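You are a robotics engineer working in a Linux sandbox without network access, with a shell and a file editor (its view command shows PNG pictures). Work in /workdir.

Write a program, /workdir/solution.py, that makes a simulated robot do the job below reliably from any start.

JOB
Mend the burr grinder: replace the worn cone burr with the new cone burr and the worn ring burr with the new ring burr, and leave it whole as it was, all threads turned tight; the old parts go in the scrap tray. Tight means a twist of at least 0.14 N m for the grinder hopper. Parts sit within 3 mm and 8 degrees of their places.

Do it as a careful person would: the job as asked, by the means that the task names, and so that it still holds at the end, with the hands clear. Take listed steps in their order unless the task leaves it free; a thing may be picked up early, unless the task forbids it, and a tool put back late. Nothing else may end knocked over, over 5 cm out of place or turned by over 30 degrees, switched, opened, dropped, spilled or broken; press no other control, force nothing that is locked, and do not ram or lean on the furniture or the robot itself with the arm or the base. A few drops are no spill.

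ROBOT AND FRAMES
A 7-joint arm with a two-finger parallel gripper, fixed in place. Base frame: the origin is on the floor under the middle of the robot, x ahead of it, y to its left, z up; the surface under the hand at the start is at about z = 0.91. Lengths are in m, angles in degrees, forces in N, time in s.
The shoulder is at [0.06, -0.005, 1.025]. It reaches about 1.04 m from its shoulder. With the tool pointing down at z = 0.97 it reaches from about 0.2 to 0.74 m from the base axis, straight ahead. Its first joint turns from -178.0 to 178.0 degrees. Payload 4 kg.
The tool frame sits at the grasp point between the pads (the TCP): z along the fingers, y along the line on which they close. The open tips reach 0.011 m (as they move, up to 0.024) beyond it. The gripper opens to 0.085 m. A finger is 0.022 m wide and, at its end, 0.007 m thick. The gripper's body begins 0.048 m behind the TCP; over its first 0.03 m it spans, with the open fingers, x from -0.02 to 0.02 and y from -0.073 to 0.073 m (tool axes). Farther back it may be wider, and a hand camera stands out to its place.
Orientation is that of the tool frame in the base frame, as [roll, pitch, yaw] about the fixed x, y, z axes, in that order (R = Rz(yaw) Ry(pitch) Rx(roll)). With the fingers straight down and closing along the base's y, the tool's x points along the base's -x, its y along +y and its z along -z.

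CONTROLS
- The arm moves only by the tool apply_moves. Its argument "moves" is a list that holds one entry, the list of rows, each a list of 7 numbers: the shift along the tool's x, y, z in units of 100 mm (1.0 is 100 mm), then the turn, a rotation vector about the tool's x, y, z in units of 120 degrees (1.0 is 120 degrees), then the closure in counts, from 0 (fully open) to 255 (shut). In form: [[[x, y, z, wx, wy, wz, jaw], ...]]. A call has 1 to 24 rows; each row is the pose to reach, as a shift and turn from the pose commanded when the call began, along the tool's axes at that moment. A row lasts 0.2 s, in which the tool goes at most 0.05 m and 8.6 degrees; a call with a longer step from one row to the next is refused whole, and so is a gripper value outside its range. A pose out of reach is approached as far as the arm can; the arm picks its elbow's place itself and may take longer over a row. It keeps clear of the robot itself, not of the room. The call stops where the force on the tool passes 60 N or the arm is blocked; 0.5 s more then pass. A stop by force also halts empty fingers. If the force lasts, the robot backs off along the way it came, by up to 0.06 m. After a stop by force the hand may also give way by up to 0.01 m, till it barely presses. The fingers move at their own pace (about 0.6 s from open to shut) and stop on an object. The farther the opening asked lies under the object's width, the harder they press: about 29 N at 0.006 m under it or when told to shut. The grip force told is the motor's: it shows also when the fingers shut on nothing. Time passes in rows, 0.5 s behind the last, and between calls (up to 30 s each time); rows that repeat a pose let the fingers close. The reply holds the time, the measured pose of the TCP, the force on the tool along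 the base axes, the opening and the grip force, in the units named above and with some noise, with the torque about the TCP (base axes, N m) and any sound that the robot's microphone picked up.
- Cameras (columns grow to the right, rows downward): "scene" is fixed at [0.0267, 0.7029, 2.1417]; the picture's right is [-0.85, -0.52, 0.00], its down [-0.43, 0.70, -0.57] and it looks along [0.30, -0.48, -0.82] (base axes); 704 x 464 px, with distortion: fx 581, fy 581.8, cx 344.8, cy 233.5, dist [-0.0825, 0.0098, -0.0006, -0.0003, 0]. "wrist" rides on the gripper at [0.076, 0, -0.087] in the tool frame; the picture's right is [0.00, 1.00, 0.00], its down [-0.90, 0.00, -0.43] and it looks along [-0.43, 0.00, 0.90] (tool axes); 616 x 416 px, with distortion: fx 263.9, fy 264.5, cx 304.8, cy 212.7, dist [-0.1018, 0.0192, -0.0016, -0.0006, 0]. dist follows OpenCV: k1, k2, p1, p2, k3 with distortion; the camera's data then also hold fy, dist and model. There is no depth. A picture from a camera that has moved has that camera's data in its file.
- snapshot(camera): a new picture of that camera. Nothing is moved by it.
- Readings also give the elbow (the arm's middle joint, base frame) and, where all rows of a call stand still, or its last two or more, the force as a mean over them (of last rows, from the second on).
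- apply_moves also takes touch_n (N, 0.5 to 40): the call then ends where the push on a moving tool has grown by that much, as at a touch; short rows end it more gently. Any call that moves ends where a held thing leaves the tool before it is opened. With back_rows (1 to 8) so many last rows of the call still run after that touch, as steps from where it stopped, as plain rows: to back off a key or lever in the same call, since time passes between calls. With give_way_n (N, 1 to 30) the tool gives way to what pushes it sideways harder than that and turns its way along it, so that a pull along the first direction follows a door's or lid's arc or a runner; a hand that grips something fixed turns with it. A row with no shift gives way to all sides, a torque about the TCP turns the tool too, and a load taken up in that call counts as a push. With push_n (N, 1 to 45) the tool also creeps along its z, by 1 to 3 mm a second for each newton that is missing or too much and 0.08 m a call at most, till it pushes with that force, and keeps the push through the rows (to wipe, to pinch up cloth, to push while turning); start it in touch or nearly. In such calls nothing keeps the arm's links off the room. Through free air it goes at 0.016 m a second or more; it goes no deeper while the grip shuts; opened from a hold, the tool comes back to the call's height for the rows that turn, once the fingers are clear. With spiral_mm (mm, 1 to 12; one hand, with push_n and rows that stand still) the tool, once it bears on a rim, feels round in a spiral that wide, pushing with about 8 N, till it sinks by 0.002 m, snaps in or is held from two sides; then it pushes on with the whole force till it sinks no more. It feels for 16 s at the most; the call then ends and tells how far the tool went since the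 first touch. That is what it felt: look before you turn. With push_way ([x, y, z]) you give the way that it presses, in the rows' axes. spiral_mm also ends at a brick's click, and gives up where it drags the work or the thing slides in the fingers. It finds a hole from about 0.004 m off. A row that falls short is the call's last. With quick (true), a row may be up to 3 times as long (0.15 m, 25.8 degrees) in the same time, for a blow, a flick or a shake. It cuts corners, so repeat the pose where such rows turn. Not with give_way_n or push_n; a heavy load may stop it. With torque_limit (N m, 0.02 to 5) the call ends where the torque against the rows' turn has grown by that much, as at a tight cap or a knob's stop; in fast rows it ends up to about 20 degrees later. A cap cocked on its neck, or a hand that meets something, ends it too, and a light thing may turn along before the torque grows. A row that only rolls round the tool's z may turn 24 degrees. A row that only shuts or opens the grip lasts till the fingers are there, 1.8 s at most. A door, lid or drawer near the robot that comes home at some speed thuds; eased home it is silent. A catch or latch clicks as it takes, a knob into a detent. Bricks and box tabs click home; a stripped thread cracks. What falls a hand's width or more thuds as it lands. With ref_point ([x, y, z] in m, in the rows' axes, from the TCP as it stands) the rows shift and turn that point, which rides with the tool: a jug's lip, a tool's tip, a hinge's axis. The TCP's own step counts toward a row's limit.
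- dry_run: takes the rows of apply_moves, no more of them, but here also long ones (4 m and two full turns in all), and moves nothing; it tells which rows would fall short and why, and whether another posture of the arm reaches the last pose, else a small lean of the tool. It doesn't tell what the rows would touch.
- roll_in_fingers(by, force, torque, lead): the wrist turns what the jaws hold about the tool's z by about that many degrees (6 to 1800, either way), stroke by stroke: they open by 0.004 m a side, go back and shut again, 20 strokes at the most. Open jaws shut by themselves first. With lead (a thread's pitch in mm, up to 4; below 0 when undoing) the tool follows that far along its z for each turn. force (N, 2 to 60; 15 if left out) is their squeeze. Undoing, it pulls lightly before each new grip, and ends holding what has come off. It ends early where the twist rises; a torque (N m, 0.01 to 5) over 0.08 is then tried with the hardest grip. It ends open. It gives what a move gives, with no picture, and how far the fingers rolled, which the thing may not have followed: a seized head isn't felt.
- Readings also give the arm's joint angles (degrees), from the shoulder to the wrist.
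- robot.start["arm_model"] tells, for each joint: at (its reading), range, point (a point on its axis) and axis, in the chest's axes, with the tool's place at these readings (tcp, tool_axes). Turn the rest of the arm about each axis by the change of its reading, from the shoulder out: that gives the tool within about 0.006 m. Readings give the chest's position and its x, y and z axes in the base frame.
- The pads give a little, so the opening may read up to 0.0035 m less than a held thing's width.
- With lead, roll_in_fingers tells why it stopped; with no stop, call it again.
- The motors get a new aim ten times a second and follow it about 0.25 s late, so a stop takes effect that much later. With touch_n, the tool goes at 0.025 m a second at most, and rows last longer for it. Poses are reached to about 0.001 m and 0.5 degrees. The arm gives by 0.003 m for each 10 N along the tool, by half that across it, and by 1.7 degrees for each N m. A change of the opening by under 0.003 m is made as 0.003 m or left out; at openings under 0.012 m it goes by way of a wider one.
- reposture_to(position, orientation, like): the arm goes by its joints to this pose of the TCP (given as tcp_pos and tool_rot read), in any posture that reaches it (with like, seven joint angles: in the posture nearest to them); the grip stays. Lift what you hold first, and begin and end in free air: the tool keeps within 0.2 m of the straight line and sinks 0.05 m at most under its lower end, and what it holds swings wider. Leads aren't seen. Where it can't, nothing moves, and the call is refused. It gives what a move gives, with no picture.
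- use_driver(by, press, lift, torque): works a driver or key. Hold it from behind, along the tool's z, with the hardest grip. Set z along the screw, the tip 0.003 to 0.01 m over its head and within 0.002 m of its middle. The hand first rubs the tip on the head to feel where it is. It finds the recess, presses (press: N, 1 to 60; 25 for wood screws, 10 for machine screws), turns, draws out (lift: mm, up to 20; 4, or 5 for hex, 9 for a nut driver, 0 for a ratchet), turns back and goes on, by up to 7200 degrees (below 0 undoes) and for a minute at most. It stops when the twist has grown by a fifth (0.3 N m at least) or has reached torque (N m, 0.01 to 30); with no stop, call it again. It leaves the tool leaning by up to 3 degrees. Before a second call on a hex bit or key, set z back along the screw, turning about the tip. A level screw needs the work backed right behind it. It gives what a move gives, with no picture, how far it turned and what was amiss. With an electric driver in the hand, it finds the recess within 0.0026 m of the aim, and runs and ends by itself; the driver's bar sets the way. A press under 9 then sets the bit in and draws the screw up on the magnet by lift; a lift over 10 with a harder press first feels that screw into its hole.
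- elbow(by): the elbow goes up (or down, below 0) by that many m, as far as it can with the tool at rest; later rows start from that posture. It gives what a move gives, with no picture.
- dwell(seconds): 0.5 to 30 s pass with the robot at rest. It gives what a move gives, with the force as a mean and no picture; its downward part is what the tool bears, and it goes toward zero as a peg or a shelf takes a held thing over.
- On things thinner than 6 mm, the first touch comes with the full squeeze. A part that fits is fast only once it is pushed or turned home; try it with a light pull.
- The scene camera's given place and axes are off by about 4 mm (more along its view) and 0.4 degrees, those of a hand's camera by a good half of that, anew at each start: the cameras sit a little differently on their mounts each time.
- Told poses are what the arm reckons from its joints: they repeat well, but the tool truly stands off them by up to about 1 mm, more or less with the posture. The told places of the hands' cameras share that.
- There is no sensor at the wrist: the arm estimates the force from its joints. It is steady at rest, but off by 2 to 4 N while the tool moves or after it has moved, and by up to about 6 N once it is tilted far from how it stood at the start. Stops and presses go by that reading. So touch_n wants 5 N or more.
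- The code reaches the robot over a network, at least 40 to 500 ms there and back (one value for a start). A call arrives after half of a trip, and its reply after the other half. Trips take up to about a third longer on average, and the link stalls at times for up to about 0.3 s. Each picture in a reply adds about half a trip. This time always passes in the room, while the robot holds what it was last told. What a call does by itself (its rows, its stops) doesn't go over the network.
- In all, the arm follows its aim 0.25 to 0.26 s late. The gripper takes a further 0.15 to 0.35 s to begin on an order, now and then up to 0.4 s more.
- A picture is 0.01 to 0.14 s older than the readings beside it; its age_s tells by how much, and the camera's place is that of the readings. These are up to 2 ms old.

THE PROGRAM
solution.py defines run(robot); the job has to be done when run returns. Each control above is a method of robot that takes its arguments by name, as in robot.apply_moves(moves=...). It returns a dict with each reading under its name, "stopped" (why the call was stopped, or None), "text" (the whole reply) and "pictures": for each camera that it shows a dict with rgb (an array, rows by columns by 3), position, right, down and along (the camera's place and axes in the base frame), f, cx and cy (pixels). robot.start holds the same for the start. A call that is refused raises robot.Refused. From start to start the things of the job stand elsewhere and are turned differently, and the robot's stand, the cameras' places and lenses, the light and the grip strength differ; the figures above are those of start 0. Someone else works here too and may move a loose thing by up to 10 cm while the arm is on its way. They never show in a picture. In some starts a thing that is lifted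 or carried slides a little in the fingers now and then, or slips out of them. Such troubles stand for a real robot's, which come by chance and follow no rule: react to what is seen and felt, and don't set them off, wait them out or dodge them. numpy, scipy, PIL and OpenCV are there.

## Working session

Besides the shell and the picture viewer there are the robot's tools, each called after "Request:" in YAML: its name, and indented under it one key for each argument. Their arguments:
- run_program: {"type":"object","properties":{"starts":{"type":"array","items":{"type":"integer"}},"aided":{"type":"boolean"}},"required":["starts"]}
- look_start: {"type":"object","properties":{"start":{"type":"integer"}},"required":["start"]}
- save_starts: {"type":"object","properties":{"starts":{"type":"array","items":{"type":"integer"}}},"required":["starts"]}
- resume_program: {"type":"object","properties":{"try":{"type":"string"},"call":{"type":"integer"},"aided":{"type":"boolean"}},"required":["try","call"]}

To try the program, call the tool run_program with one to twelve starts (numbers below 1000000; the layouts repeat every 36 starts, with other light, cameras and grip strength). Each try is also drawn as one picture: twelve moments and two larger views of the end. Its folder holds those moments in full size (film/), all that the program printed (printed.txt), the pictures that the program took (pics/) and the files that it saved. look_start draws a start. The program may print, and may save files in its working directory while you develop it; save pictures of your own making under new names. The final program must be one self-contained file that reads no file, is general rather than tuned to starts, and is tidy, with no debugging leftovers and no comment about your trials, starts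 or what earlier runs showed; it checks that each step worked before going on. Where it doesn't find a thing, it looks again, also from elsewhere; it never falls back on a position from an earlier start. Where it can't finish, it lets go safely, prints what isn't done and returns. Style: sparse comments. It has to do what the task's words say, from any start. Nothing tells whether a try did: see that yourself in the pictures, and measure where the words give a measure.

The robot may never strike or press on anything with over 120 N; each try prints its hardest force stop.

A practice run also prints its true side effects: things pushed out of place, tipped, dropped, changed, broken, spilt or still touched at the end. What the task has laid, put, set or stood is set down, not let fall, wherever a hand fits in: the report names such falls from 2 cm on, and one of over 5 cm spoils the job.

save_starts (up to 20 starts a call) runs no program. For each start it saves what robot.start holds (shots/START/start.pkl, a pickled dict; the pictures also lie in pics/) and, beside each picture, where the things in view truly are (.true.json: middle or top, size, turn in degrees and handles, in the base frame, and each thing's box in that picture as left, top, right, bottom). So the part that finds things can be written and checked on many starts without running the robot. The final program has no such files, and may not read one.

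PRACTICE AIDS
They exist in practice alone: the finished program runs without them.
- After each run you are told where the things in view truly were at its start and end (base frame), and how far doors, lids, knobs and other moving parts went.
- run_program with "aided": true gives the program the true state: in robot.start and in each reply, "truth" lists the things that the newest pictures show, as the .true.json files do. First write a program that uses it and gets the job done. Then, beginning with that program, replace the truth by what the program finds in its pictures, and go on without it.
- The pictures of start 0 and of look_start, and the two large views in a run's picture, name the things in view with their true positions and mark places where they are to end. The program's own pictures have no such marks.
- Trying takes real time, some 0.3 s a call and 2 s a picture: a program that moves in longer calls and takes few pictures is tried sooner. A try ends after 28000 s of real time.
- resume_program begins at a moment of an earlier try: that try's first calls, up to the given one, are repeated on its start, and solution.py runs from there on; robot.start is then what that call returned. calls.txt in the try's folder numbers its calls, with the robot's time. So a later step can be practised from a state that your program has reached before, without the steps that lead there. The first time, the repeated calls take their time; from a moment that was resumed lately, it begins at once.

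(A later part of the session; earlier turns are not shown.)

```bash
cd /workdir; cat dev/p6*.py
```

```text
# ---------------------------------------------------------------- the job

class Job:
    def __init__(self, robot):
        self.robot, self.hand = robot, Hand(robot)
        self.hopper = Part("hopper", HOPPER, fitted=True)
        self.worn_ring = Part("worn ring burr", RING, worn=True, fitted=True)
        self.worn_cone = Part("worn cone burr", CONE, worn=True, fitted=True)
        self.cone, self.ring = Part("new cone burr", CONE), Part("new ring burr", RING)
        self.room = Room([self.hopper, self.worn_ring, self.worn_cone, self.cone, self.ring])
        self.held, self.scrapped, self.on_thread = None, [], False
        self.body, self.seat_in_doubt = None, False

    def steps(self):
        return [("find the grinder", self.find_grinder),
                ("look over the counter", self.look_around),
                ("take off the hopper", self.take_off_hopper),
                ("put the worn ring burr in the tray", lambda: self.scrap(self.worn_ring, 1)),
                ("put the worn cone burr in the tray", lambda: self.scrap(self.worn_cone, -1)),
                ("look at the empty seat", self.note_deck),
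                ("fit the new cone burr", lambda: self.fit_burr(self.cone, self.insert_cone)),
                ("look at the seat with the cone burr", self.note_deck),
                ("fit the new ring burr", lambda: self.fit_burr(self.ring, self.insert_ring)),
                ("screw on the hopper", self.fit_hopper)]

    # ------------------------------------------------------------ getting about

    def cross(self, goal, creep=False):
        """Up and across to over the stance; a load is carried no higher than the things on the way make it."""
        hand, start = self.hand, self.hand.goal
        count = int(max(apart(start.pos, goal.pos) / 0.03, abs(goal.yaw - start.yaw) / 7.5)) + 1
        way = [start] + start.path_to(goal, 3 * count)
        lowest = min(start.pos[2] + 0.025, goal.pos[2]) if hand.load else max(start.pos[2], goal.pos[2])
        heights, unclear = np.full(len(way), lowest), np.arange(len(way))
        load = hand.load and hand.load.moved(np.eye(3), UP * 0.007)  # it may have slid down in the fingers
        while len(unclear) and heights.max() < 1.25:
            stances = [way[k].at_height(heights[k]) for k in unclear]
            clear = self.room.gaps(stances, hand.width, load, self.held).min(1) > 0.011
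            if load:
                clear &= [load.moved(s.rot, s.pos).bottom > COUNTER + 0.043 for s in stances]
            unclear = unclear[~clear]
            heights[unclear] += 0.01
        heights[[0, -1]] = np.maximum(heights[[0, -1]], [start.pos[2], goal.pos[2]])
        via = [way[k].at_height(min(heights[:k + 4].max(), heights[max(k - 3, 0):].max()))
               for k in range(0, len(way), 3)]
        if via[0].pos[2] > start.pos[2] + 0.001:
            hand.go(via[0], 0.025)
        if not creep:
            hand.go(via[-1], via=via[1:-1])
        elif hand.feel(via[-1], 12, via[1:-1]):
            raise Mishap("the hand met something on its way")
        hand.raise_elbow()

    def travel(self, goal):
        """Near a possible wall the hand turns where it has room and creeps the rest; it also creeps when low."""
        hand, room = self.hand, self.room
        if room.wall_gaps(hand.goal.path_to(goal, 20), hand.width).min() < 0.008:
            for stance in (hand.goal, goal):
                place = at(room.inward(stance.pos), stance.pos[2])
                self.cross(Stance(place, bearing(place) + stance.twist))
        self.cross(goal, creep=room.wall_gaps([goal], hand.width)[0] < 0.008)
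        low = goal.at_height(max(goal.pos[2], 1.04))
        if hand.goal.pos[2] > low.pos[2] + 0.001 and room.gaps([low], hand.width, hand.load, self.held).min() > 0.003:
            hand.go(low, 0.025)
        if hand.goal.pos[2] > goal.pos[2] + 0.001 and hand.feel(goal):
            raise Mishap("the hand met something on its way down")

    def untwist(self):
        hand, room = self.hand, self.room
        hand.move(hand.goal.at_height(min(hand.pos[2] + 0.06, 1.22)), 0.025)
        hand.move(Stance(at(hand.pos, 1.22), hand.goal.yaw), 0.025)
        if room.walls is not None:
            toward = bearing(room.beside(-0.1, 0))
            with suppress(Mishap):
                self.travel(Stance(at(SHOULDER[:2] + 0.35 * unit(toward), 1.22), toward + hand.goal.twist))
        hand.plain_posture()

    def round_of_views(self, xy, z):
        """Four pictures, a quarter turn apart; they also calibrate the camera."""
        hand, room = self.hand, self.room
        mapped = room.walls is not None
        hand.open()
        if hand.twisted:
            self.untwist()
        xy = SHOULDER[:2] + unit(bearing(xy)) * np.clip(apart(xy, SHOULDER), 0.27, 0.62)
        place = at(room.inward(xy) if mapped else xy, z)
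        twists = range(45, 316, 15) if hand.goal.twist < 180 else range(315, 44, -15)
        stances = [Stance(place, bearing(place) + twist) for twist in twists]
        if mapped:
            while room.gaps(stances, FULL_OPENING).min() < 0.012 and stances[0].pos[2] < 1.24:
                stances = [s.raised(0.01) for s in stances]
            self.travel(stances[0])
        views = []
        for stance in stances[::6]:
            if views or not mapped:
                hand.go(stance)
            views.append(hand.look())
        hand.mount = calibrate(views)
        return views

    # ------------------------------------------------------------ looking

    def look_from_above(self):
        view = View(self.robot.snapshot(camera="scene")["pictures"]["scene"])
        hand = self.hand
        joints = [SHOULDER, np.array(hand.now["elbow"]), hand.pos - WRIST * hand.rot[:, 2], hand.pos - 0.06 * hand.rot[:, 2]]
        for a, b in zip(joints, joints[1:]):
            view = view.without(np.array([a, b])[:, None] + 0.05 * AROUND)
        return guess_grinder(view)

    def find_grinder(self):
        hand, high = self.hand, TRAVEL + 0.04
        hand.open()
        self.untwist()
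        home, guesses = bearing(hand.pos), self.look_from_above()
        for side in (30, -30):
            if max(merit for merit, _ in guesses) < 0.75:
                place = at(SHOULDER[:2] + 0.3 * unit(home + side), high)
                hand.go(Stance(place, bearing(place) + 45))
                guesses += self.look_from_above()
        likely = [xy for merit, xy in sorted(guesses, key=lambda guess: -guess[0])[:4] if merit > 0.5]
        others = [SHOULDER[:2] + reach * unit(home + side) for side in (0, 22, -22, 44) for reach in (0.38, 0.52)]
        for xy in likely + others:
            views = self.round_of_views(xy, high)
            foot, sharp = spot_hopper(views)
            if sharp > 0.45 and apart(foot, hand.pos) > 0.04:
                views = self.round_of_views(foot, high)
                foot, sharp = spot_hopper(views)
            if sharp > 0.53 and abs(foot[2] - DECK) < 0.02:
                self.room.place_grinder(foot, body_yaw(views, foot))
                self.room.note(CounterScan(views, self.room))
                return
        raise Mishap("the grinder is not in sight")

    def look_around(self):
        for left in (-0.19, 0.19):
            self.survey(self.room.beside(-0.09, left), TRAVEL)

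    def survey(self, xy, z):
        """Looks round one spot and brings the room up to date; returns the loose parts that it saw."""
        room, views = self.room, self.round_of_views(xy, z)
        scan = CounterScan(views, room)
        room.note(scan)
        room.find_leaflet()
        room.find_tray(views)
        return room.find_parts(scan, [p for p in room.parts if not p.fitted and p not in self.scrapped])

    def find(self, part):
        """Looks where the part was last, then all round the grinder, until it has a close view of it."""
        room = self.room
        places = [room.beside(*place) for place in ((-0.09, 0.19), (0, 0), (-0.09, -0.19), (-0.19, 0), (0.04, 0.18),
                                                    (0.03, -0.16), (-0.18, 0.28), (0.08, 0.3), (-0.18, -0.24))]
        if part.pose:
            places = [part.pose.middle] + sorted(places, key=lambda xy: apart(xy, part.pose.middle))
        for k, xy in enumerate(places):
            high = k > 0 or not part.pose or room.deck.covers(xy, 0.06)
            xy = room.axis if room.deck.covers(xy, 0.02) else xy
            for _ in range(3):
                if part not in self.survey(xy, TRAVEL if high else 1.105):
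                    break
                if part.pose.bottom > DECK - 0.02 or (apart(xy, part.pose.middle) < 0.035 and not high):
                    return part.pose
                xy, high = part.pose.middle, False
            if k == 0 and apart(xy, room.axis) < 0.04 and self.feel_for(part) is not None:
                return part.pose
        raise Lost(f"the {part.name} is not in sight")

    def centre_seat(self):
        """The rim of the worn ring burr gives the seat's axis most exactly."""
        room = self.room
        views = self.round_of_views(room.axis, DECK + 0.068)
        foot, sharp = fit_free(views, RING_RIM, at(room.axis, DECK), 0.012)
        if sharp < 0.5:
            raise Mishap("the worn ring burr is not on its seat")
        room.place_grinder(foot, room.yaw)
        self.body = fit_body(views, room.axis, room.yaw)[0]

    def note_deck(self):
        self.room.deck_before = self.round_of_views(self.room.axis, TRAVEL)

    def follow_grinder(self):
        """Looks whether the grinder has been pushed since the seat was measured."""
        room = self.room
        body, yaw = fit_body(self.round_of_views(room.axis, DECK + 0.068), room.axis, room.yaw)
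        if apart(body, self.body) > 0.0015:
            room.place_grinder(room.axis + body - self.body, yaw)
            self.body = body

    def feel_for(self, part):
        """With the fingertips on the part's top: how far it stands over its place on the seat, if it is there."""
        hand, shape = self.hand, part.shape
        width = 0.0 if shape is CONE else shape.width - 0.010
        level = DECK + shape.height + finger_length(width)
        over = Stance(at(self.room.axis, level + 0.03), bearing(self.room.axis) + np.clip(hand.goal.twist, 45, 315))
        self.travel(over)
        hand.open(width)
        for _ in range(2):
            touched, height = hand.feel(over.at_height(level - 0.007), 6), hand.pos[2] - level
            if height < 0.003:
                break
        hand.rise(over.pos[2])
        if not touched or not -0.003 < height < 0.013:
            return None
        part.pose, part.steady = shape.standing(at(self.room.axis, DECK + height)), True
        return height

    # ------------------------------------------------------------ taking and putting down

    def take(self, part):
        hand = self.hand
        ways = self.room.ranked_grips(part, part.pose)
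        grip = ways[hand.first_in_reach([way.stance for way in ways])]
        stance = grip.stance
        hand.open(grip.opening)
        above = stance.raised(part.pose.hoops()[..., 2].max() + 0.028 - stance.pos[2])
        self.travel(above)
        if self.has_gone(part):
            raise Mishap(f"the {part.name} is no longer where it was seen")
        part.failed_grips.append(stance)
        if hand.feel(stance):
            if hand.pos[2] > stance.pos[2] + 0.006:
                raise Mishap(f"the hand met something beside the {part.name}")
            hand.rise(hand.pos[2] + 0.0025)
        if not -0.005 < hand.shut() - grip.width < 0.009:
            raise Mishap(f"the fingers did not get hold of the {part.name}")
        part.failed_grips.pop()
        self.hold(part, part.pose)

    def hold(self, part, pose):
        self.hand.hold(pose)
        self.held, part.fitted, part.laid = part, False, None

    def has_gone(self, part):
        """One look from close by. A part that was missed here before, and found again, is taken to be there."""
        pose = part.pose
        on_seat = apart(pose.foot, self.room.axis) < 0.003
        if pose.tilt > 10 or on_seat or (part.missed and apart(part.missed.middle, pose.middle) < 0.008):
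            return False
        outline = CONE_OUTLINE if part.shape is CONE else part.shape.top
        foot, sharp = fit_level([self.hand.look()], outline, pose.foot, 0.008, pose.rot)
        part.missed = pose if sharp < 0.44 or apart(foot, pose.foot) > 0.005 else None
        return part.missed is not None

    def placements(self, xy, level, tilt):
        """Stances, all round, in which the load rests on the level with its middle over xy."""
        for twist in range(20, 341, 20):
            stance = Stance(at(xy, level + 0.05), bearing(xy) + twist, tuple(tilt))
            load = self.hand.load.moved(stance.rot, np.zeros(3))
            yield replace(stance, pos=at(xy - load.middle[:2], level - load.bottom))

    def lower(self, stance):
        """Lowers the load until it is borne; tells whether that was at the expected height."""
        hand = self.hand
        return hand.feel(stance.raised(-0.012), 6) and hand.pos[2] < stance.pos[2] + 0.017

    def release(self):
        """Opens a little and draws the fingers back along their length."""
        hand = self.hand
        self.held.pose = self.held.laid = hand.load.moved(hand.rot, hand.pos)
        self.held = None
        hand.open(hand.width + 0.016)
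        here = replace(hand.goal, pos=hand.aim_pos)
        hand.go(replace(here, pos=here.pos - 0.055 * hand.rot[:, 2]), 0.02)

    def set_aside(self):
        """Stands the load on a roomy spot; if it cannot be righted in one go, it is laid handy for the next grip."""
        hand, room, part = self.hand, self.room, self.held
        tilt = righting_tilt(hand.load.axis)
        righted = can_right(tilt)
        if not righted:
            tilt = (0, 48) if hand.load.axis[2] > 0.7 else (0, np.clip(hand.goal.tilt[1], -42, 42))
        for _ in range(3):
            options = [(stance, cost + 3 * abs(stance.lean) + abs(stance.twist - 180) * (0.002 + abs(tilt[1]) / 3000))
                       for xy, cost in room.roomy_spots(hand.pos, part) for stance in self.placements(xy, COUNTER, tilt)]
            if not options:
                break
            stances, costs = zip(*options)
            costs = costs + room.cramp(stances, hand.width + 0.016, hand.load, part)
            best = np.argsort(costs)[:36]
            if not righted:
                laid = [hand.load.moved(stances[k].rot, stances[k].pos) for k in best]
                best = best[np.argsort(costs[best] + [room.ranked_grips(part, pose)[0].cost for pose in laid])]
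            stance = stances[best[hand.first_in_reach([stances[k] for k in best])]]
            self.travel(stance.raised(0.035))
            if self.lower(stance):
                return self.release()
            room.bare[np.linalg.norm(room.grid.xy - stance.pos[:2], axis=-1) < 0.04] = False
            hand.rise(hand.pos[2] + 0.03)
        raise Mishap(f"there is no room to put the {part.name} down")

    def fetch(self, part):
        """Ends with the part hanging straight in the fingers."""
        for _ in range(5):
            self.find(part)
            self.take(part)
            if part.steady and self.hand.rot[2, 2] < np.cos(np.radians(178)):
                return
            self.set_aside()
        raise Mishap(f"the {part.name} does not come to stand straight")

    # ------------------------------------------------------------ taking the grinder apart

    def over_hopper(self, height):
        hand = self.hand
        stance = Stance.facing(at(self.room.axis, DECK + HOPPER.grip_height + height), bearing(self.room.axis) + 180)
        hand.open()
        if apart(hand.pos, stance.pos) > 0.008:
            self.travel(stance.at_height(TRAVEL))
            if hand.feel(stance):
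                raise Mishap("a finger met the hopper")
        hand.settle(stance)

    def lifts_off(self):
        """Tries the hopper with a light pull."""
        hand = self.hand
        if abs(hand.shut() - HOPPER.width) > 0.005:
            raise Mishap("the hopper is not between the fingers")
        return not hand.feel(hand.goal.raised(0.012), 6)

    def unscrew(self):
        """Ends with the hopper off its thread and in the fingers."""
        hand, told = self.hand, ""
        turned_by = 0 if self.hopper.fitted else 720
        for _ in range(8):
            self.over_hopper(0.006 * min(turned_by / 540, 1))
            if told or turned_by >= 720:
                if self.lifts_off():
                    break
                self.over_hopper(0.006 * min(turned_by / 540, 1))
            told = hand.roll(by=-240, lead=-4, force=25)
            turned_by += abs(hand.now["fingers rolled"])
            if "come off" in told:
                break
        else:
            raise Mishap("the hopper does not come off")
        self.hold(self.hopper, HOPPER.standing(hand.pos - UP * HOPPER.grip_height))

    def take_off_hopper(self):
        hopper = self.hopper
        if not hopper.fitted and self.find(hopper).bottom < DECK - 0.02:
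            return
        if hopper.pose.tilt < 10 and apart(hopper.pose.foot, self.room.axis) < 0.003:
            self.unscrew()
        else:
            self.take(hopper)
        self.set_aside()

    def scrap(self, part, end):
        hand, room = self.hand, self.room
        if not part.fitted:
            self.find(part)
        elif part is self.worn_ring:
            self.centre_seat()
        if not room.tray:
            self.seek_tray()
        self.take(part)
        tray = room.tray
        ends = [end] + [-end] * len(self.scrapped)
        tilt = righting_tilt(hand.load.axis) if abs(hand.load.axis[2]) > 0.8 else (0, 0)
        stances = [stance for side in ends for stance in self.placements(
            tray.middle[:2] + tray.rot[:2, 0] * 0.031 * side, COUNTER + 0.004, tilt if can_right(tilt) else (0, 0))]
        stance = stances[np.argmin(room.cramp(stances, hand.width + 0.016, hand.load, part))]
        self.travel(stance.raised(0.05))
        load = hand.load.moved(hand.rot, hand.pos)
        if not (room.tray_under(hand.look().without(load.hoops(1.2)), load.middle) and self.lower(stance)):
            hand.rise(stance.pos[2] + 0.05)
            self.set_aside()
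            room.tray = None
            raise Mishap("the tray is no longer where it was seen")
        self.release()
        self.scrapped.append(part)

    def seek_tray(self):
        for place in ((-0.09, -0.19), (-0.19, 0), (0.03, -0.2), (-0.18, -0.26), (-0.09, 0.19)):
            if self.room.find_tray(self.round_of_views(self.room.beside(*place), TRAVEL)):
                return
        raise Mishap("the scrap tray is not in sight")

    # ------------------------------------------------------------ putting it together

    def height_on_seat(self):
        return (self.hand.pos + self.hand.rot @ self.hand.load.foot)[2] - DECK

    def onto_seat(self, twist, hover):
        """Centres the held part over the seat and lowers it till it touches."""
        hand, axis = self.hand, self.room.axis

        def stance(height):
            upright = Stance(at(axis, DECK + height - FLIP[2] @ hand.load.foot), bearing(axis) + twist)
            return replace(upright, pos=at(axis, DECK + height) - upright.rot @ hand.load.foot)

        self.travel(stance(hover + 0.006))
        hand.settle(stance(hover))
        hand.feel(stance(-0.004), 5)

    def work_in(self, sweep, sunk):
        """Turns the part under a light push, circling a little, until it has sunk that low or turns no more."""
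        hand, blocked = self.hand, np.inf
        last = hand.goal.yaw - sweep
        for _ in range(sweep // 6):
            if self.height_on_seat() < sunk or hand.goal.yaw < last:
                break
            if hand.press(5, 8, -12, 0.0007, torque_limit=0.3):
                if blocked - hand.goal.yaw < 4:
                    break
                blocked = hand.goal.yaw
                hand.press(6, 6, 2)
        hand.press(8, 10)

    def feel_round(self):
        self.hand.press(8, 3, spiral_mm=4)
        self.hand.goal = replace(self.hand.goal, pos=self.hand.pos)

    def insert_cone(self):
        self.onto_seat(270, 0.034)
        self.work_in(70, 0.009)
        if self.height_on_seat() > 0.009:
            self.feel_round()
            self.work_in(70, 0.009)
        if self.height_on_seat() > 0.014:
            raise Mishap("the new cone burr does not find its shaft")
        # The hexagon has play: turn against one side of it, then back to the middle.
        self.hand.press(5, 10, -28)
        self.hand.press(5, 5, 11)

    def insert_ring(self):
        self.onto_seat(290, 0.026)
        self.work_in(200, self.height_on_seat() - 0.003)
        if self.height_on_seat() > 0.023:
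            raise Mishap("the new ring burr does not find its slots")

    def sits(self, part):
        """Feels whether the part is down in its place."""
        height = self.feel_for(part)
        if height is None:
            raise Mishap(f"the {part.name} is not on the seat")
        part.fitted = height < 0.003
        self.seat_in_doubt = not part.fitted
        return part.fitted

    def fetch_for_seat(self, part):
        if self.seat_in_doubt:
            self.follow_grinder()
        self.fetch(part)
        self.seat_in_doubt = True

    def fit_burr(self, part, insert):
        self.fetch_for_seat(part)
        for _ in range(3):
            insert()
            self.release()
            if self.sits(part):
                return
            self.take(part)
        raise Mishap(f"the {part.name} does not go down into its place")

    def fit_hopper(self):
        hand, hopper = self.hand, self.hopper
        if self.on_thread:
            self.unscrew()
            self.on_thread = False
            self.set_aside()
        self.fetch_for_seat(hopper)
        self.onto_seat(180, 0.042)
        if self.height_on_seat() > 0.011:
            self.feel_round()
        if self.height_on_seat() > 0.02:
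            raise Mishap("the hopper does not find its thread")
        hopper.pose, self.on_thread, self.held = HOPPER.standing(at(self.room.axis, DECK)), True, None
        for k in range(5):
            if k:
                self.over_hopper(0.0)
            if "torque asked" in hand.roll(by=240, lead=4, torque=0.3, force=25):
                if self.sits(hopper):
                    return
                break
        raise Mishap("the hopper does not come tight")

    # ------------------------------------------------------------ after a mishap

    def recover(self):
        """Ends with empty fingers, clear of everything."""
        hand = self.hand
        hand.goal = hand.stance
        if hand.load:
            if hand.fell_short:
                self.untwist()
            self.set_aside()
        elif self.held:
            level = DECK if self.room.deck.covers(hand.pos) else COUNTER
            self.held.pose, self.held = self.held.shape.standing(at(hand.pos, level)), None
        if hand.jaw == 255:
            hand.open(hand.width + 0.016)
        if hand.twisted:
            self.untwist()
        hand.rise(max(hand.goal.pos[2], TRAVEL))

    def let_go(self):
        hand = self.hand
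        if hand.load:
            hand.feel(hand.stance.at_height(COUNTER), 6)
            self.release()
        hand.move(hand.stance.at_height(TRAVEL + 0.04))
        hand.open()


def run(robot):
    job = Job(robot)
    steps, trouble = job.steps(), None
    mishaps = 0
    while steps and mishaps < 8:
        try:
            if trouble:
                job.recover()
            steps[0][1]()
            steps, trouble, mishaps = steps[1:], None, 0
        except (Mishap, robot.Refused) as error:
            trouble, mishaps = error, mishaps + (4 if isinstance(error, Lost) else 1)
    if steps:
        try:
            job.let_go()
        except (Mishap, robot.Refused) as error:
            print(f"Could not withdraw: {error}.")
        print(f"Stopped because {trouble}. Not done: {'; '.join(name for name, _ in steps)}.")
    else:
        print("The grinder is mended.")
```

```bash
cd /workdir; cat dev/p4*.py
```

```text
# ---------------------------------------------------------------- finding loose parts

@dataclass(eq=False)
class Shape:
    """A solid of revolution. Upright, the TCP takes it at grip_height; lying, at its waist."""
    profile: tuple
    top: np.ndarray
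    grip_height: float
    waist: float
    lying_tilt: float = 90.0

    @property
    def height(self):
        return self.profile[-1][0]

    @property
    def radius(self):
        return self.profile[0][1]

    @property
    def width(self):
        return 2 * self.profile[-1][1]

    def resting(self, xy, axis, level):
        """The pose in which the part's middle is over xy and it just touches the level."""
        side = np.hypot(axis[0], axis[1])
        lowest = min((z - self.height / 2) * axis[2] - r * side for z, r in self.profile)
        return Pose(self, at(xy, level - lowest), axis)

    def standing(self, foot, score=0.0):
        return Pose(self, foot + UP * self.height / 2, UP, score)


CONE = Shape(((0, 0.012), (0.008, 0.012), (0.024, 0.0073), (0.044, 0.007)), CONE_TOP, 0.050, 0.034, 97.0)
RING = Shape(((0, 0.022), (0.026, 0.022)), RING_RIM, 0.034, 0.013)
HOPPER = Shape(((0, 0.0295), (0.078, 0.0295)), HOPPER_RIM, 0.052, 0.045)
AROUND = np.array([at(unit(a), 0) for a in range(0, 360, 20)])


def tipped(tilt, toward):
    return at(unit(toward) * np.sin(np.radians(tilt)), np.cos(np.radians(tilt)))


@dataclass
class Pose:
    shape: Shape
    middle: np.ndarray
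    axis: np.ndarray
    score: float = 0.0

    @property
    def tilt(self):
        return float(np.degrees(np.arccos(np.clip(self.axis[2], -1, 1))))

    @property
    def foot(self):
        return self.middle - self.axis * self.shape.height / 2

    @property
    def rot(self):
        return spin(at(unit(heading(self.axis) + 90), 0) * self.tilt)

    @property
    def bottom(self):
        return self.hoops()[..., 2].min()

    def hoops(self, scale=1.0):
        return self.foot + np.array([AROUND * r * scale + UP * z for z, r in self.shape.profile]) @ self.rot.T

    def moved(self, rot, shift):
        return replace(self, middle=rot @ self.middle + shift, axis=rot @ self.axis)

    def plumb(self, level):
        """Upright on that level, under the same top."""
        return self.shape.standing(at(self.foot + self.axis * self.shape.height, level), self.score)

    def overlaps(self, other):
        return np.linalg.norm(self.middle - other.middle) < 0.8 * (self.shape.radius + other.shape.radius)

    def reversed(self):
        return replace(self, axis=-self.axis)


def grown(mask, radius):
    return cv2.distanceTransform(np.uint8(~mask), cv2.DIST_L2, 5) <= radius


def opened(mask, radius):
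    return grown(~grown(~mask, radius), radius)


def is_blue(tint):
    return tint[..., 2] - tint[..., 0] > 0.55


def is_red(tint):
    return (tint[..., 0] - tint[..., 1] > 0.33) & (tint[..., 1] - tint[..., 2] < 0.12)


def rustiness(tint):
    """From -1 to 1. The worn burrs are browner than the counter and yellower than the tray."""
    red, yellow = tint[..., 0] - tint[..., 1], tint[..., 1] - tint[..., 2]
    return np.clip(np.minimum(red - 0.1, yellow - 0.3 * red + 0.03) / 0.04, -1, 1)


def edges(image):
    """Squared gradients as complex numbers, so that a rise and a fall along the same line count alike."""
    down, right = np.gradient(blur(image, 0.8), axis=(0, 1))
    return np.atleast_3d((right + 1j * down) ** 2).sum(2)


def layers(area, lines):
    return np.float32(np.dstack([area, lines.real, lines.imag]))


class Evidence:
    """For each view, laid on one level: +1 where a part may be in the way, -1 where none is, and the edges.

    ground(xy) gives the height of what a part rests on there, and by how much its unevenness may lift a part."""

    def __init__(self, views, grid, maps, shape, ground):
        self.views, self.grid, self.shape, self.ground = views, grid, shape, ground
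        self.maps = []
        for view, area in zip(views, maps):
            lines = edges(sample(view.log, view.pixels(grid.points))) * view.sees(grid.points)
            self.maps.append(layers(area, lines / (np.abs(lines) + 0.01)))

    def template(self, pose, view):
        """What the view's layers are like round a part in that pose, and the cell at which that begins."""
        rim, cells = 0.009 / self.grid.step, self.grid.cells(view.onto(pose.hoops(), self.grid.z))
        corner = np.floor(cells.min((0, 1)) - rim)
        size = np.minimum(np.ceil(cells.max((0, 1)) + rim - corner), 300).astype(int)

        def filled(*outlines):
            image = np.zeros(size[::-1], np.uint8)
            for outline in outlines:
                cv2.fillConvexPoly(image, cv2.convexHull(np.int32((outline - corner) * 16)), 255, cv2.LINE_AA, 4)
            return np.float32(image) / 255

        inside = filled(*map(np.vstack, zip(cells, cells[1:])))
        away = cv2.distanceTransform(np.uint8(inside < 0.5), cv2.DIST_L2, 3)
        shell = (away > rim * 0.35) & (away <= rim)
        lines = edges(inside) + edges(filled(cells[-1 if pose.axis @ (view.pos - pose.middle) > 0 else 0]))
        if pose.shape is RING:
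            inside *= 1 - np.minimum(*map(filled, 0.87 * cells + 0.13 * cells.mean(1, keepdims=True)))
        area = (inside / max(inside.sum(), 1) - shell / max(shell.sum(), 1)) / 2
        return layers(area, 0.8 * lines / max(np.abs(lines).sum(), 1)), corner

    def match(self, pose, reach=0.0):
        """The shift of the pose, within reach, at which its silhouettes fit best, and how well."""
        slack, total, count = int(reach / self.grid.step), 0.0, 0.0
        for view, evidence in zip(self.views, self.maps):
            template, corner = self.template(pose, view)
            size = np.add(template.shape[1::-1], 2 * slack)
            window = cv2.warpAffine(evidence, np.c_[np.eye(2), slack - corner], tuple(size))
            total = total + (cv2.matchTemplate(window, template, cv2.TM_CCORR) if slack else np.vdot(window, template))
            count += view.sees(pose.middle)
        _, best, _, cell = cv2.minMaxLoc(np.atleast_2d(total / max(count, 2.0)))
        return (np.array(cell) - slack) * self.grid.step * 0.9, best

    def slide(self, xy, axis, level):
        xy = xy + self.match(self.shape.resting(xy, axis, level), 0.016)[0]
        pose = self.shape.resting(xy, axis, level)
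        return replace(pose, score=self.match(pose)[1])

    def refine(self, pose):
        """Adjusts place and tilt (and on uneven ground the height) by silhouettes and the top's outline."""
        level, uneven = self.ground(pose.middle)

        def moved(x):
            lift = abs(x[4]) if uneven else 0
            return self.shape.resting(x[:2], spin(pose.rot @ at(x[2:4], 0)) @ pose.axis, level + lift)

        def score(x):
            p = moved(x)
            top = sharpness(self.views, self.shape.top, p.foot, p.rot) if pose.tilt < 30 else 0
            return self.match(p)[1] + 0.5 * top

        start = [*pose.middle[:2], 0, 0] + [pose.bottom - level] * bool(uneven)
        x, _ = climb(score, start, np.array([0.0015, 0.0015, 5, 5, 0.003])[:len(start)])
        return replace(moved(x), score=self.match(moved(x))[1])

    def fit(self, xy):
        """The pose near xy that explains the views best."""
        shape, (level, uneven) = self.shape, self.ground(xy)
        standing, sharp = self.slide(xy, UP, level), 0.0
        if shape is not CONE and standing.score > 0.1:
            foot, sharp = fit_free(self.views, shape.top, standing.foot, 0.0075)
            standing, sharp = shape.standing(foot, 1 + sharp), sharp * (abs(foot[2] - level) < 0.010)
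        if sharp > 0.67:
            return standing
        tilts = (20, 50, shape.lying_tilt, 120) if uneven else (shape.lying_tilt,)
        options = [max((self.slide(xy, tipped(tilt, a), level + lift) for a in range(0, 360, 20 if tilt else 360)),
                       key=lambda p: p.score)
                   for tilt, lift in product(tilts + (0,) * (shape is CONE), {min(uneven, 0.002), uneven})]
        options = sorted(options, key=lambda p: -p.score)[:4 if uneven else 2]
        best = max((self.refine(p) if p.score > 0.42 else p for p in options), key=lambda p: p.score)
        return standing if sharp > 0.56 and best.score < max(0.7, self.match(standing)[1] + 0.1) else best

    def poses(self, count=5):
        """A pose for each of the blobs that could be this part."""
        grid, radius = self.grid, self.shape.radius / self.grid.step
        level = grid.points + UP * 0.012
        mean = np.mean([sample(np.maximum(m[..., 0], 0), grid.cells(v.onto(level, grid.z)))
                        for v, m in zip(self.views, self.maps)], 0)
        blobs = blur(np.minimum(2.5 * blur(mean, 0.002 / grid.step) ** 2, 1), 0.8 * radius)
        return [self.fit(grid.xy[cell]) for cell in peaks(blobs, int(radius), count) if blobs[cell] > 0.1]


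class CounterScan:
    """The views of a round agree where they see the speckled counter itself."""

    def __init__(self, views, room):
        self.room, self.whole_views, self.views = room, views, [view.without(room.head.corners) for view in views]
        self.grid = grid = Grid(np.mean([v.pos for v in views], 0), 0.28, 0.00125)
        mm = 0.001 / grid.step
        details, logs, usable = zip(*(grid.texture(v) for v in self.views))
        unlike = np.full((len(views),) + grid.xy.shape[:2], np.nan, np.float32)
        for i, j in combinations(range(len(views)), 2):
            a, b, both = details[i], details[j], usable[i] & usable[j]
            gap, grain = blur((a - b) ** 2, 1.6), blur(a * a + b * b, 1.6)
            matching = both & (gap < 0.3 * grain)
            if matching.any():
                gap = (gap + 1e-4) / (np.minimum(grain, 2 * np.median(grain[matching])) + 1e-4)
                gap[~both] = np.nan
                unlike[i], unlike[j] = np.fmin(unlike[i], gap), np.fmin(unlike[j], gap)
        stones = [opened(blur(np.minimum(np.nan_to_num(gap, nan=1), 1), 2) < 0.45, 6 * mm) for gap in unlike]
        self.maps, self.rust, self.backdrops, pads, trays, colours = [], [], [], [], [], []
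        self.bare, matched = np.zeros_like(stones[0]), grown(np.any(stones, 0), 10 * mm)
        for view, gap, log, seen, stone in zip(views, unlike, logs, usable, stones):
            colours.append(np.median(log[stone] if stone.any() else log.reshape(-1, 3), 0))
            tint = blur(log, 0.8) - colours[-1]
            pad, tray, light = is_blue(tint), is_red(tint), tint.mean(2)
            pad &= grown(opened(pad, 8 * mm), 25 * mm)
            pad |= ~opened(~pad, 6 * mm) & (light > -0.3)
            tray &= grown(opened(tray, 8 * mm), 12 * mm)
            glare = grown(opened((light > 0.45) | (log.min(2) > np.log(245)), 12 * mm), 12 * mm) & (blur(light, 1.5) > 0.1)
            evidence = np.nan_to_num(np.clip((gap - 0.45) / 0.2, -1, 1))
            evidence[(evidence > 0) & glare] = 0
            evidence[grown(pad, 1.3 * mm) | tray] = -1
            body, head = (grid.silhouette(view, np.vstack([b.corners for b in blocks]))
                          for blocks in ((room.head, room.plate), (room.head,)))
            plain = grown(opened(np.abs(edges(log)) < 0.0025, 4 * mm), 2.5 * mm) | (light < -0.7)
            plain = ~opened(~plain & grown(body, 12 * mm), 3.5 * mm)
            self.backdrops.append((grown(body, 5 * mm) & plain | head | glare & matched) & (evidence >= 0))
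            self.rust.append(np.where(stone, -1, rustiness(tint)) * seen)
            self.maps.append(evidence)
            pads.append(pad)
            trays.append(tray)
            self.bare |= stone & ~grown(pad | tray, 3 * mm)
        self.pad, self.tray = (opened(np.any(masks, 0), 5 * mm) for masks in (pads, trays))
        self.covered = (np.mean(self.maps, 0) > 0.4) & ~self.bare
        self.stone_colour = np.median(colours, 0)
        self.explained = np.zeros_like(stones)

    def explain(self, pose):
        """Takes a part that was found out of the evidence, so that it does not merge with its neighbours."""
        self.explained |= [self.grid.silhouette(view, pose.hoops(1.1).reshape(-1, 3)) for view in self.views]

    def pad_share(self, xy, radius):
        return sample(np.uint8(self.pad), self.grid.cells(xy[:2] + AROUND[:, :2] * radius)).mean()

    def ground(self, xy):
        room, point = self.room, at(xy, COUNTER + 0.008)
        tops = [block for block in (room.plate, room.tray) if block and block.covers(point)]
        level = tops[0].top if tops else COUNTER + 0.004 * (self.pad_share(xy, 0.016) > 0.5)
        near = any(block.covers(point, 0.024) for block in (room.plate, room.tray) if block)
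        return level, 0.002 * (near or 0.05 < self.pad_share(xy, 0.018) < 0.95)

    def evidence(self, part):
        """The maps for one part: without what has another colour or is too large."""
        shape, step, maps = part.shape, self.grid.step, []
        widest, longest = 1.3 * shape.radius + 0.008, 1.9 * (shape.height + shape.radius) + 0.024
        for evidence, rust, backdrop, explained in zip(self.maps, self.rust, self.backdrops, self.explained):
            solid = np.where(evidence == 0, 1, evidence)
            if part.worn:
                solid = evidence = rust
            else:
                rusty = opened(rust > 0, 0.003 / step)
                solid, evidence = np.where(backdrop | rusty, -1, solid), np.where(rusty, -1, evidence * ~backdrop)
            solid = (blur(solid, 0.0025 / step) > 0) & ~explained
            bulky = grown(opened(solid, widest / step), 0.45 * widest / step)
            _, labels, boxes, _ = cv2.connectedComponentsWithStats(np.uint8(opened(solid, 0.004 / step) & ~bulky))
            bulky |= (labels > 0) & (np.hypot(boxes[:, 2], boxes[:, 3]) > longest / step)[labels]
            maps.append(np.float32(np.where((bulky | explained) & (evidence > 0), 0, evidence)))
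        return maps

    def poses(self, part):
        maps, deck = self.evidence(part), self.room.deck
        found = Evidence(self.views, self.grid, maps, part.shape, self.ground).poses()
        if part.shape is RING:
            found += self.ring_on(self.tray if part.worn else self.pad)
        found = [pose for pose in found if not deck.covers(pose.middle, -0.005)]
        comparable = part.worn or part.shape is HOPPER or self.room.deck_before
        if comparable and apart(self.grid.xy.mean((0, 1)), deck.middle) < 0.03:
            found += [pose for pose in self.poses_on_deck(part, maps) if deck.covers(pose.middle, 0.005)]
        return found

    def poses_on_deck(self, part, below):
        """Rust is warmer than any shadow on the pale deck, the hopper is darker, and steel shows as a change."""
        room, maps = self.room, []
        grid = Grid(room.axis, 0.13, 0.001, DECK)
        for view, beyond in zip(self.whole_views, below):
            seen = view.sees(grid.points)
            deck = seen & room.deck.covers(grid.xy, -0.005)
            log = np.log(view.colours(grid.points) + 3)
            if part.worn or part.shape is HOPPER:
                grey = log.mean(2)
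                tint = blur(log, 0.8) - np.median(log[deck & (grey >= np.median(grey[deck]))], 0)
                dark, warm = -tint.mean(2), tint[..., 1] - tint[..., 2]
                odd = ((warm + 0.1 * dark if part.worn else dark - 2 * np.maximum(warm, 0)) - 0.33) / 0.08
                odd = np.where(deck, odd, sample(beyond, self.grid.cells(view.onto(grid.points, COUNTER))))
            else:
                before = min(room.deck_before, key=lambda other: apart(other.pos, view.pos))
                change = blur(log - np.log(before.colours(grid.points) + 3), 1)
                change = blur(np.linalg.norm(change - np.median(change[deck], 0), axis=2), 1)
                odd = (change - np.where(deck, 0.15, 0.25)) / 0.05 * (seen & before.sees(grid.points))
            maps.append(np.clip(odd, -1, 1))
        return Evidence(self.whole_views, grid, maps, part.shape, lambda xy: (DECK, 0.010)).poses(4)

    def ring_on(self, area):
        """A ring takes on the colour of the pad or tray that it stands on, so only its rim shows."""
        places = self.grid.points[::2, ::2][grown(area, 0.012 / self.grid.step)[::2, ::2]] + UP * 0.003
        if not len(places):
            return []
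        scores = np.concatenate([sharpness(self.views, circle(0.022, 0.026, 8), part)
                                 for part in np.array_split(places, len(places) // 1000 + 1)])
        foot, sharp = fit_free(self.views, RING_RIM, places[scores.argmax()], 0.003)
        return [RING.standing(foot, 1 + sharp)] if sharp > 0.63 else []

    def lugs_down(self, pose):
        """The ring's foot has two lugs and the narrower bore."""
        views = self.whole_views
        if not 50 < pose.tilt < 130:
            up = pose if pose.tilt < 90 else pose.reversed()
            as_top = fit_level(views, RING_RIM, up.foot, 0.003, up.rot)[1]
            place, as_foot = fit_level(views, RING_FOOT, up.foot, 0.009, up.rot, 0.0015)
            return replace(up, middle=up.middle + place - up.foot).reversed() if as_foot > as_top + 0.07 else up
        arc, bumps = np.array([at(unit(a), 0) for a in range(0, 360, 6)]), np.zeros(2)
        wall = pose.foot + np.array([arc * RING.radius + UP * z for z in (0.004, 0.013, 0.022)]) @ pose.rot.T
        for view in views:
            toward = view.pos - pose.middle
            seen = (arc @ pose.rot.T @ toward > 0.35 * np.linalg.norm(toward)) & view.sees(wall).all(0)
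            steps = np.diff(sample(view.soft, view.pixels(wall)).mean(-1)) * (seen[1:] & seen[:-1])
            bumps += np.abs(steps[::2] - steps[1]).max(1)
        return pose if bumps[0] >= bumps[1] else pose.reversed()

    def dark_end_down(self, pose):
        """The hopper's foot is black, its tube is smoky."""
        ends = [0.0, 0.0]
        for view, (k, z) in product(self.whole_views, enumerate((0.012, 0.064))):
            wall = pose.foot + (AROUND * HOPPER.radius + UP * z) @ pose.rot.T
            facing = np.argsort(AROUND @ pose.rot.T @ (view.pos - pose.middle))[-4:]
            ends[k] += sample(view.soft, view.pixels(wall[facing])).mean() * view.sees(pose.middle)
        return pose if ends[0] <= ends[1] else pose.reversed()
```

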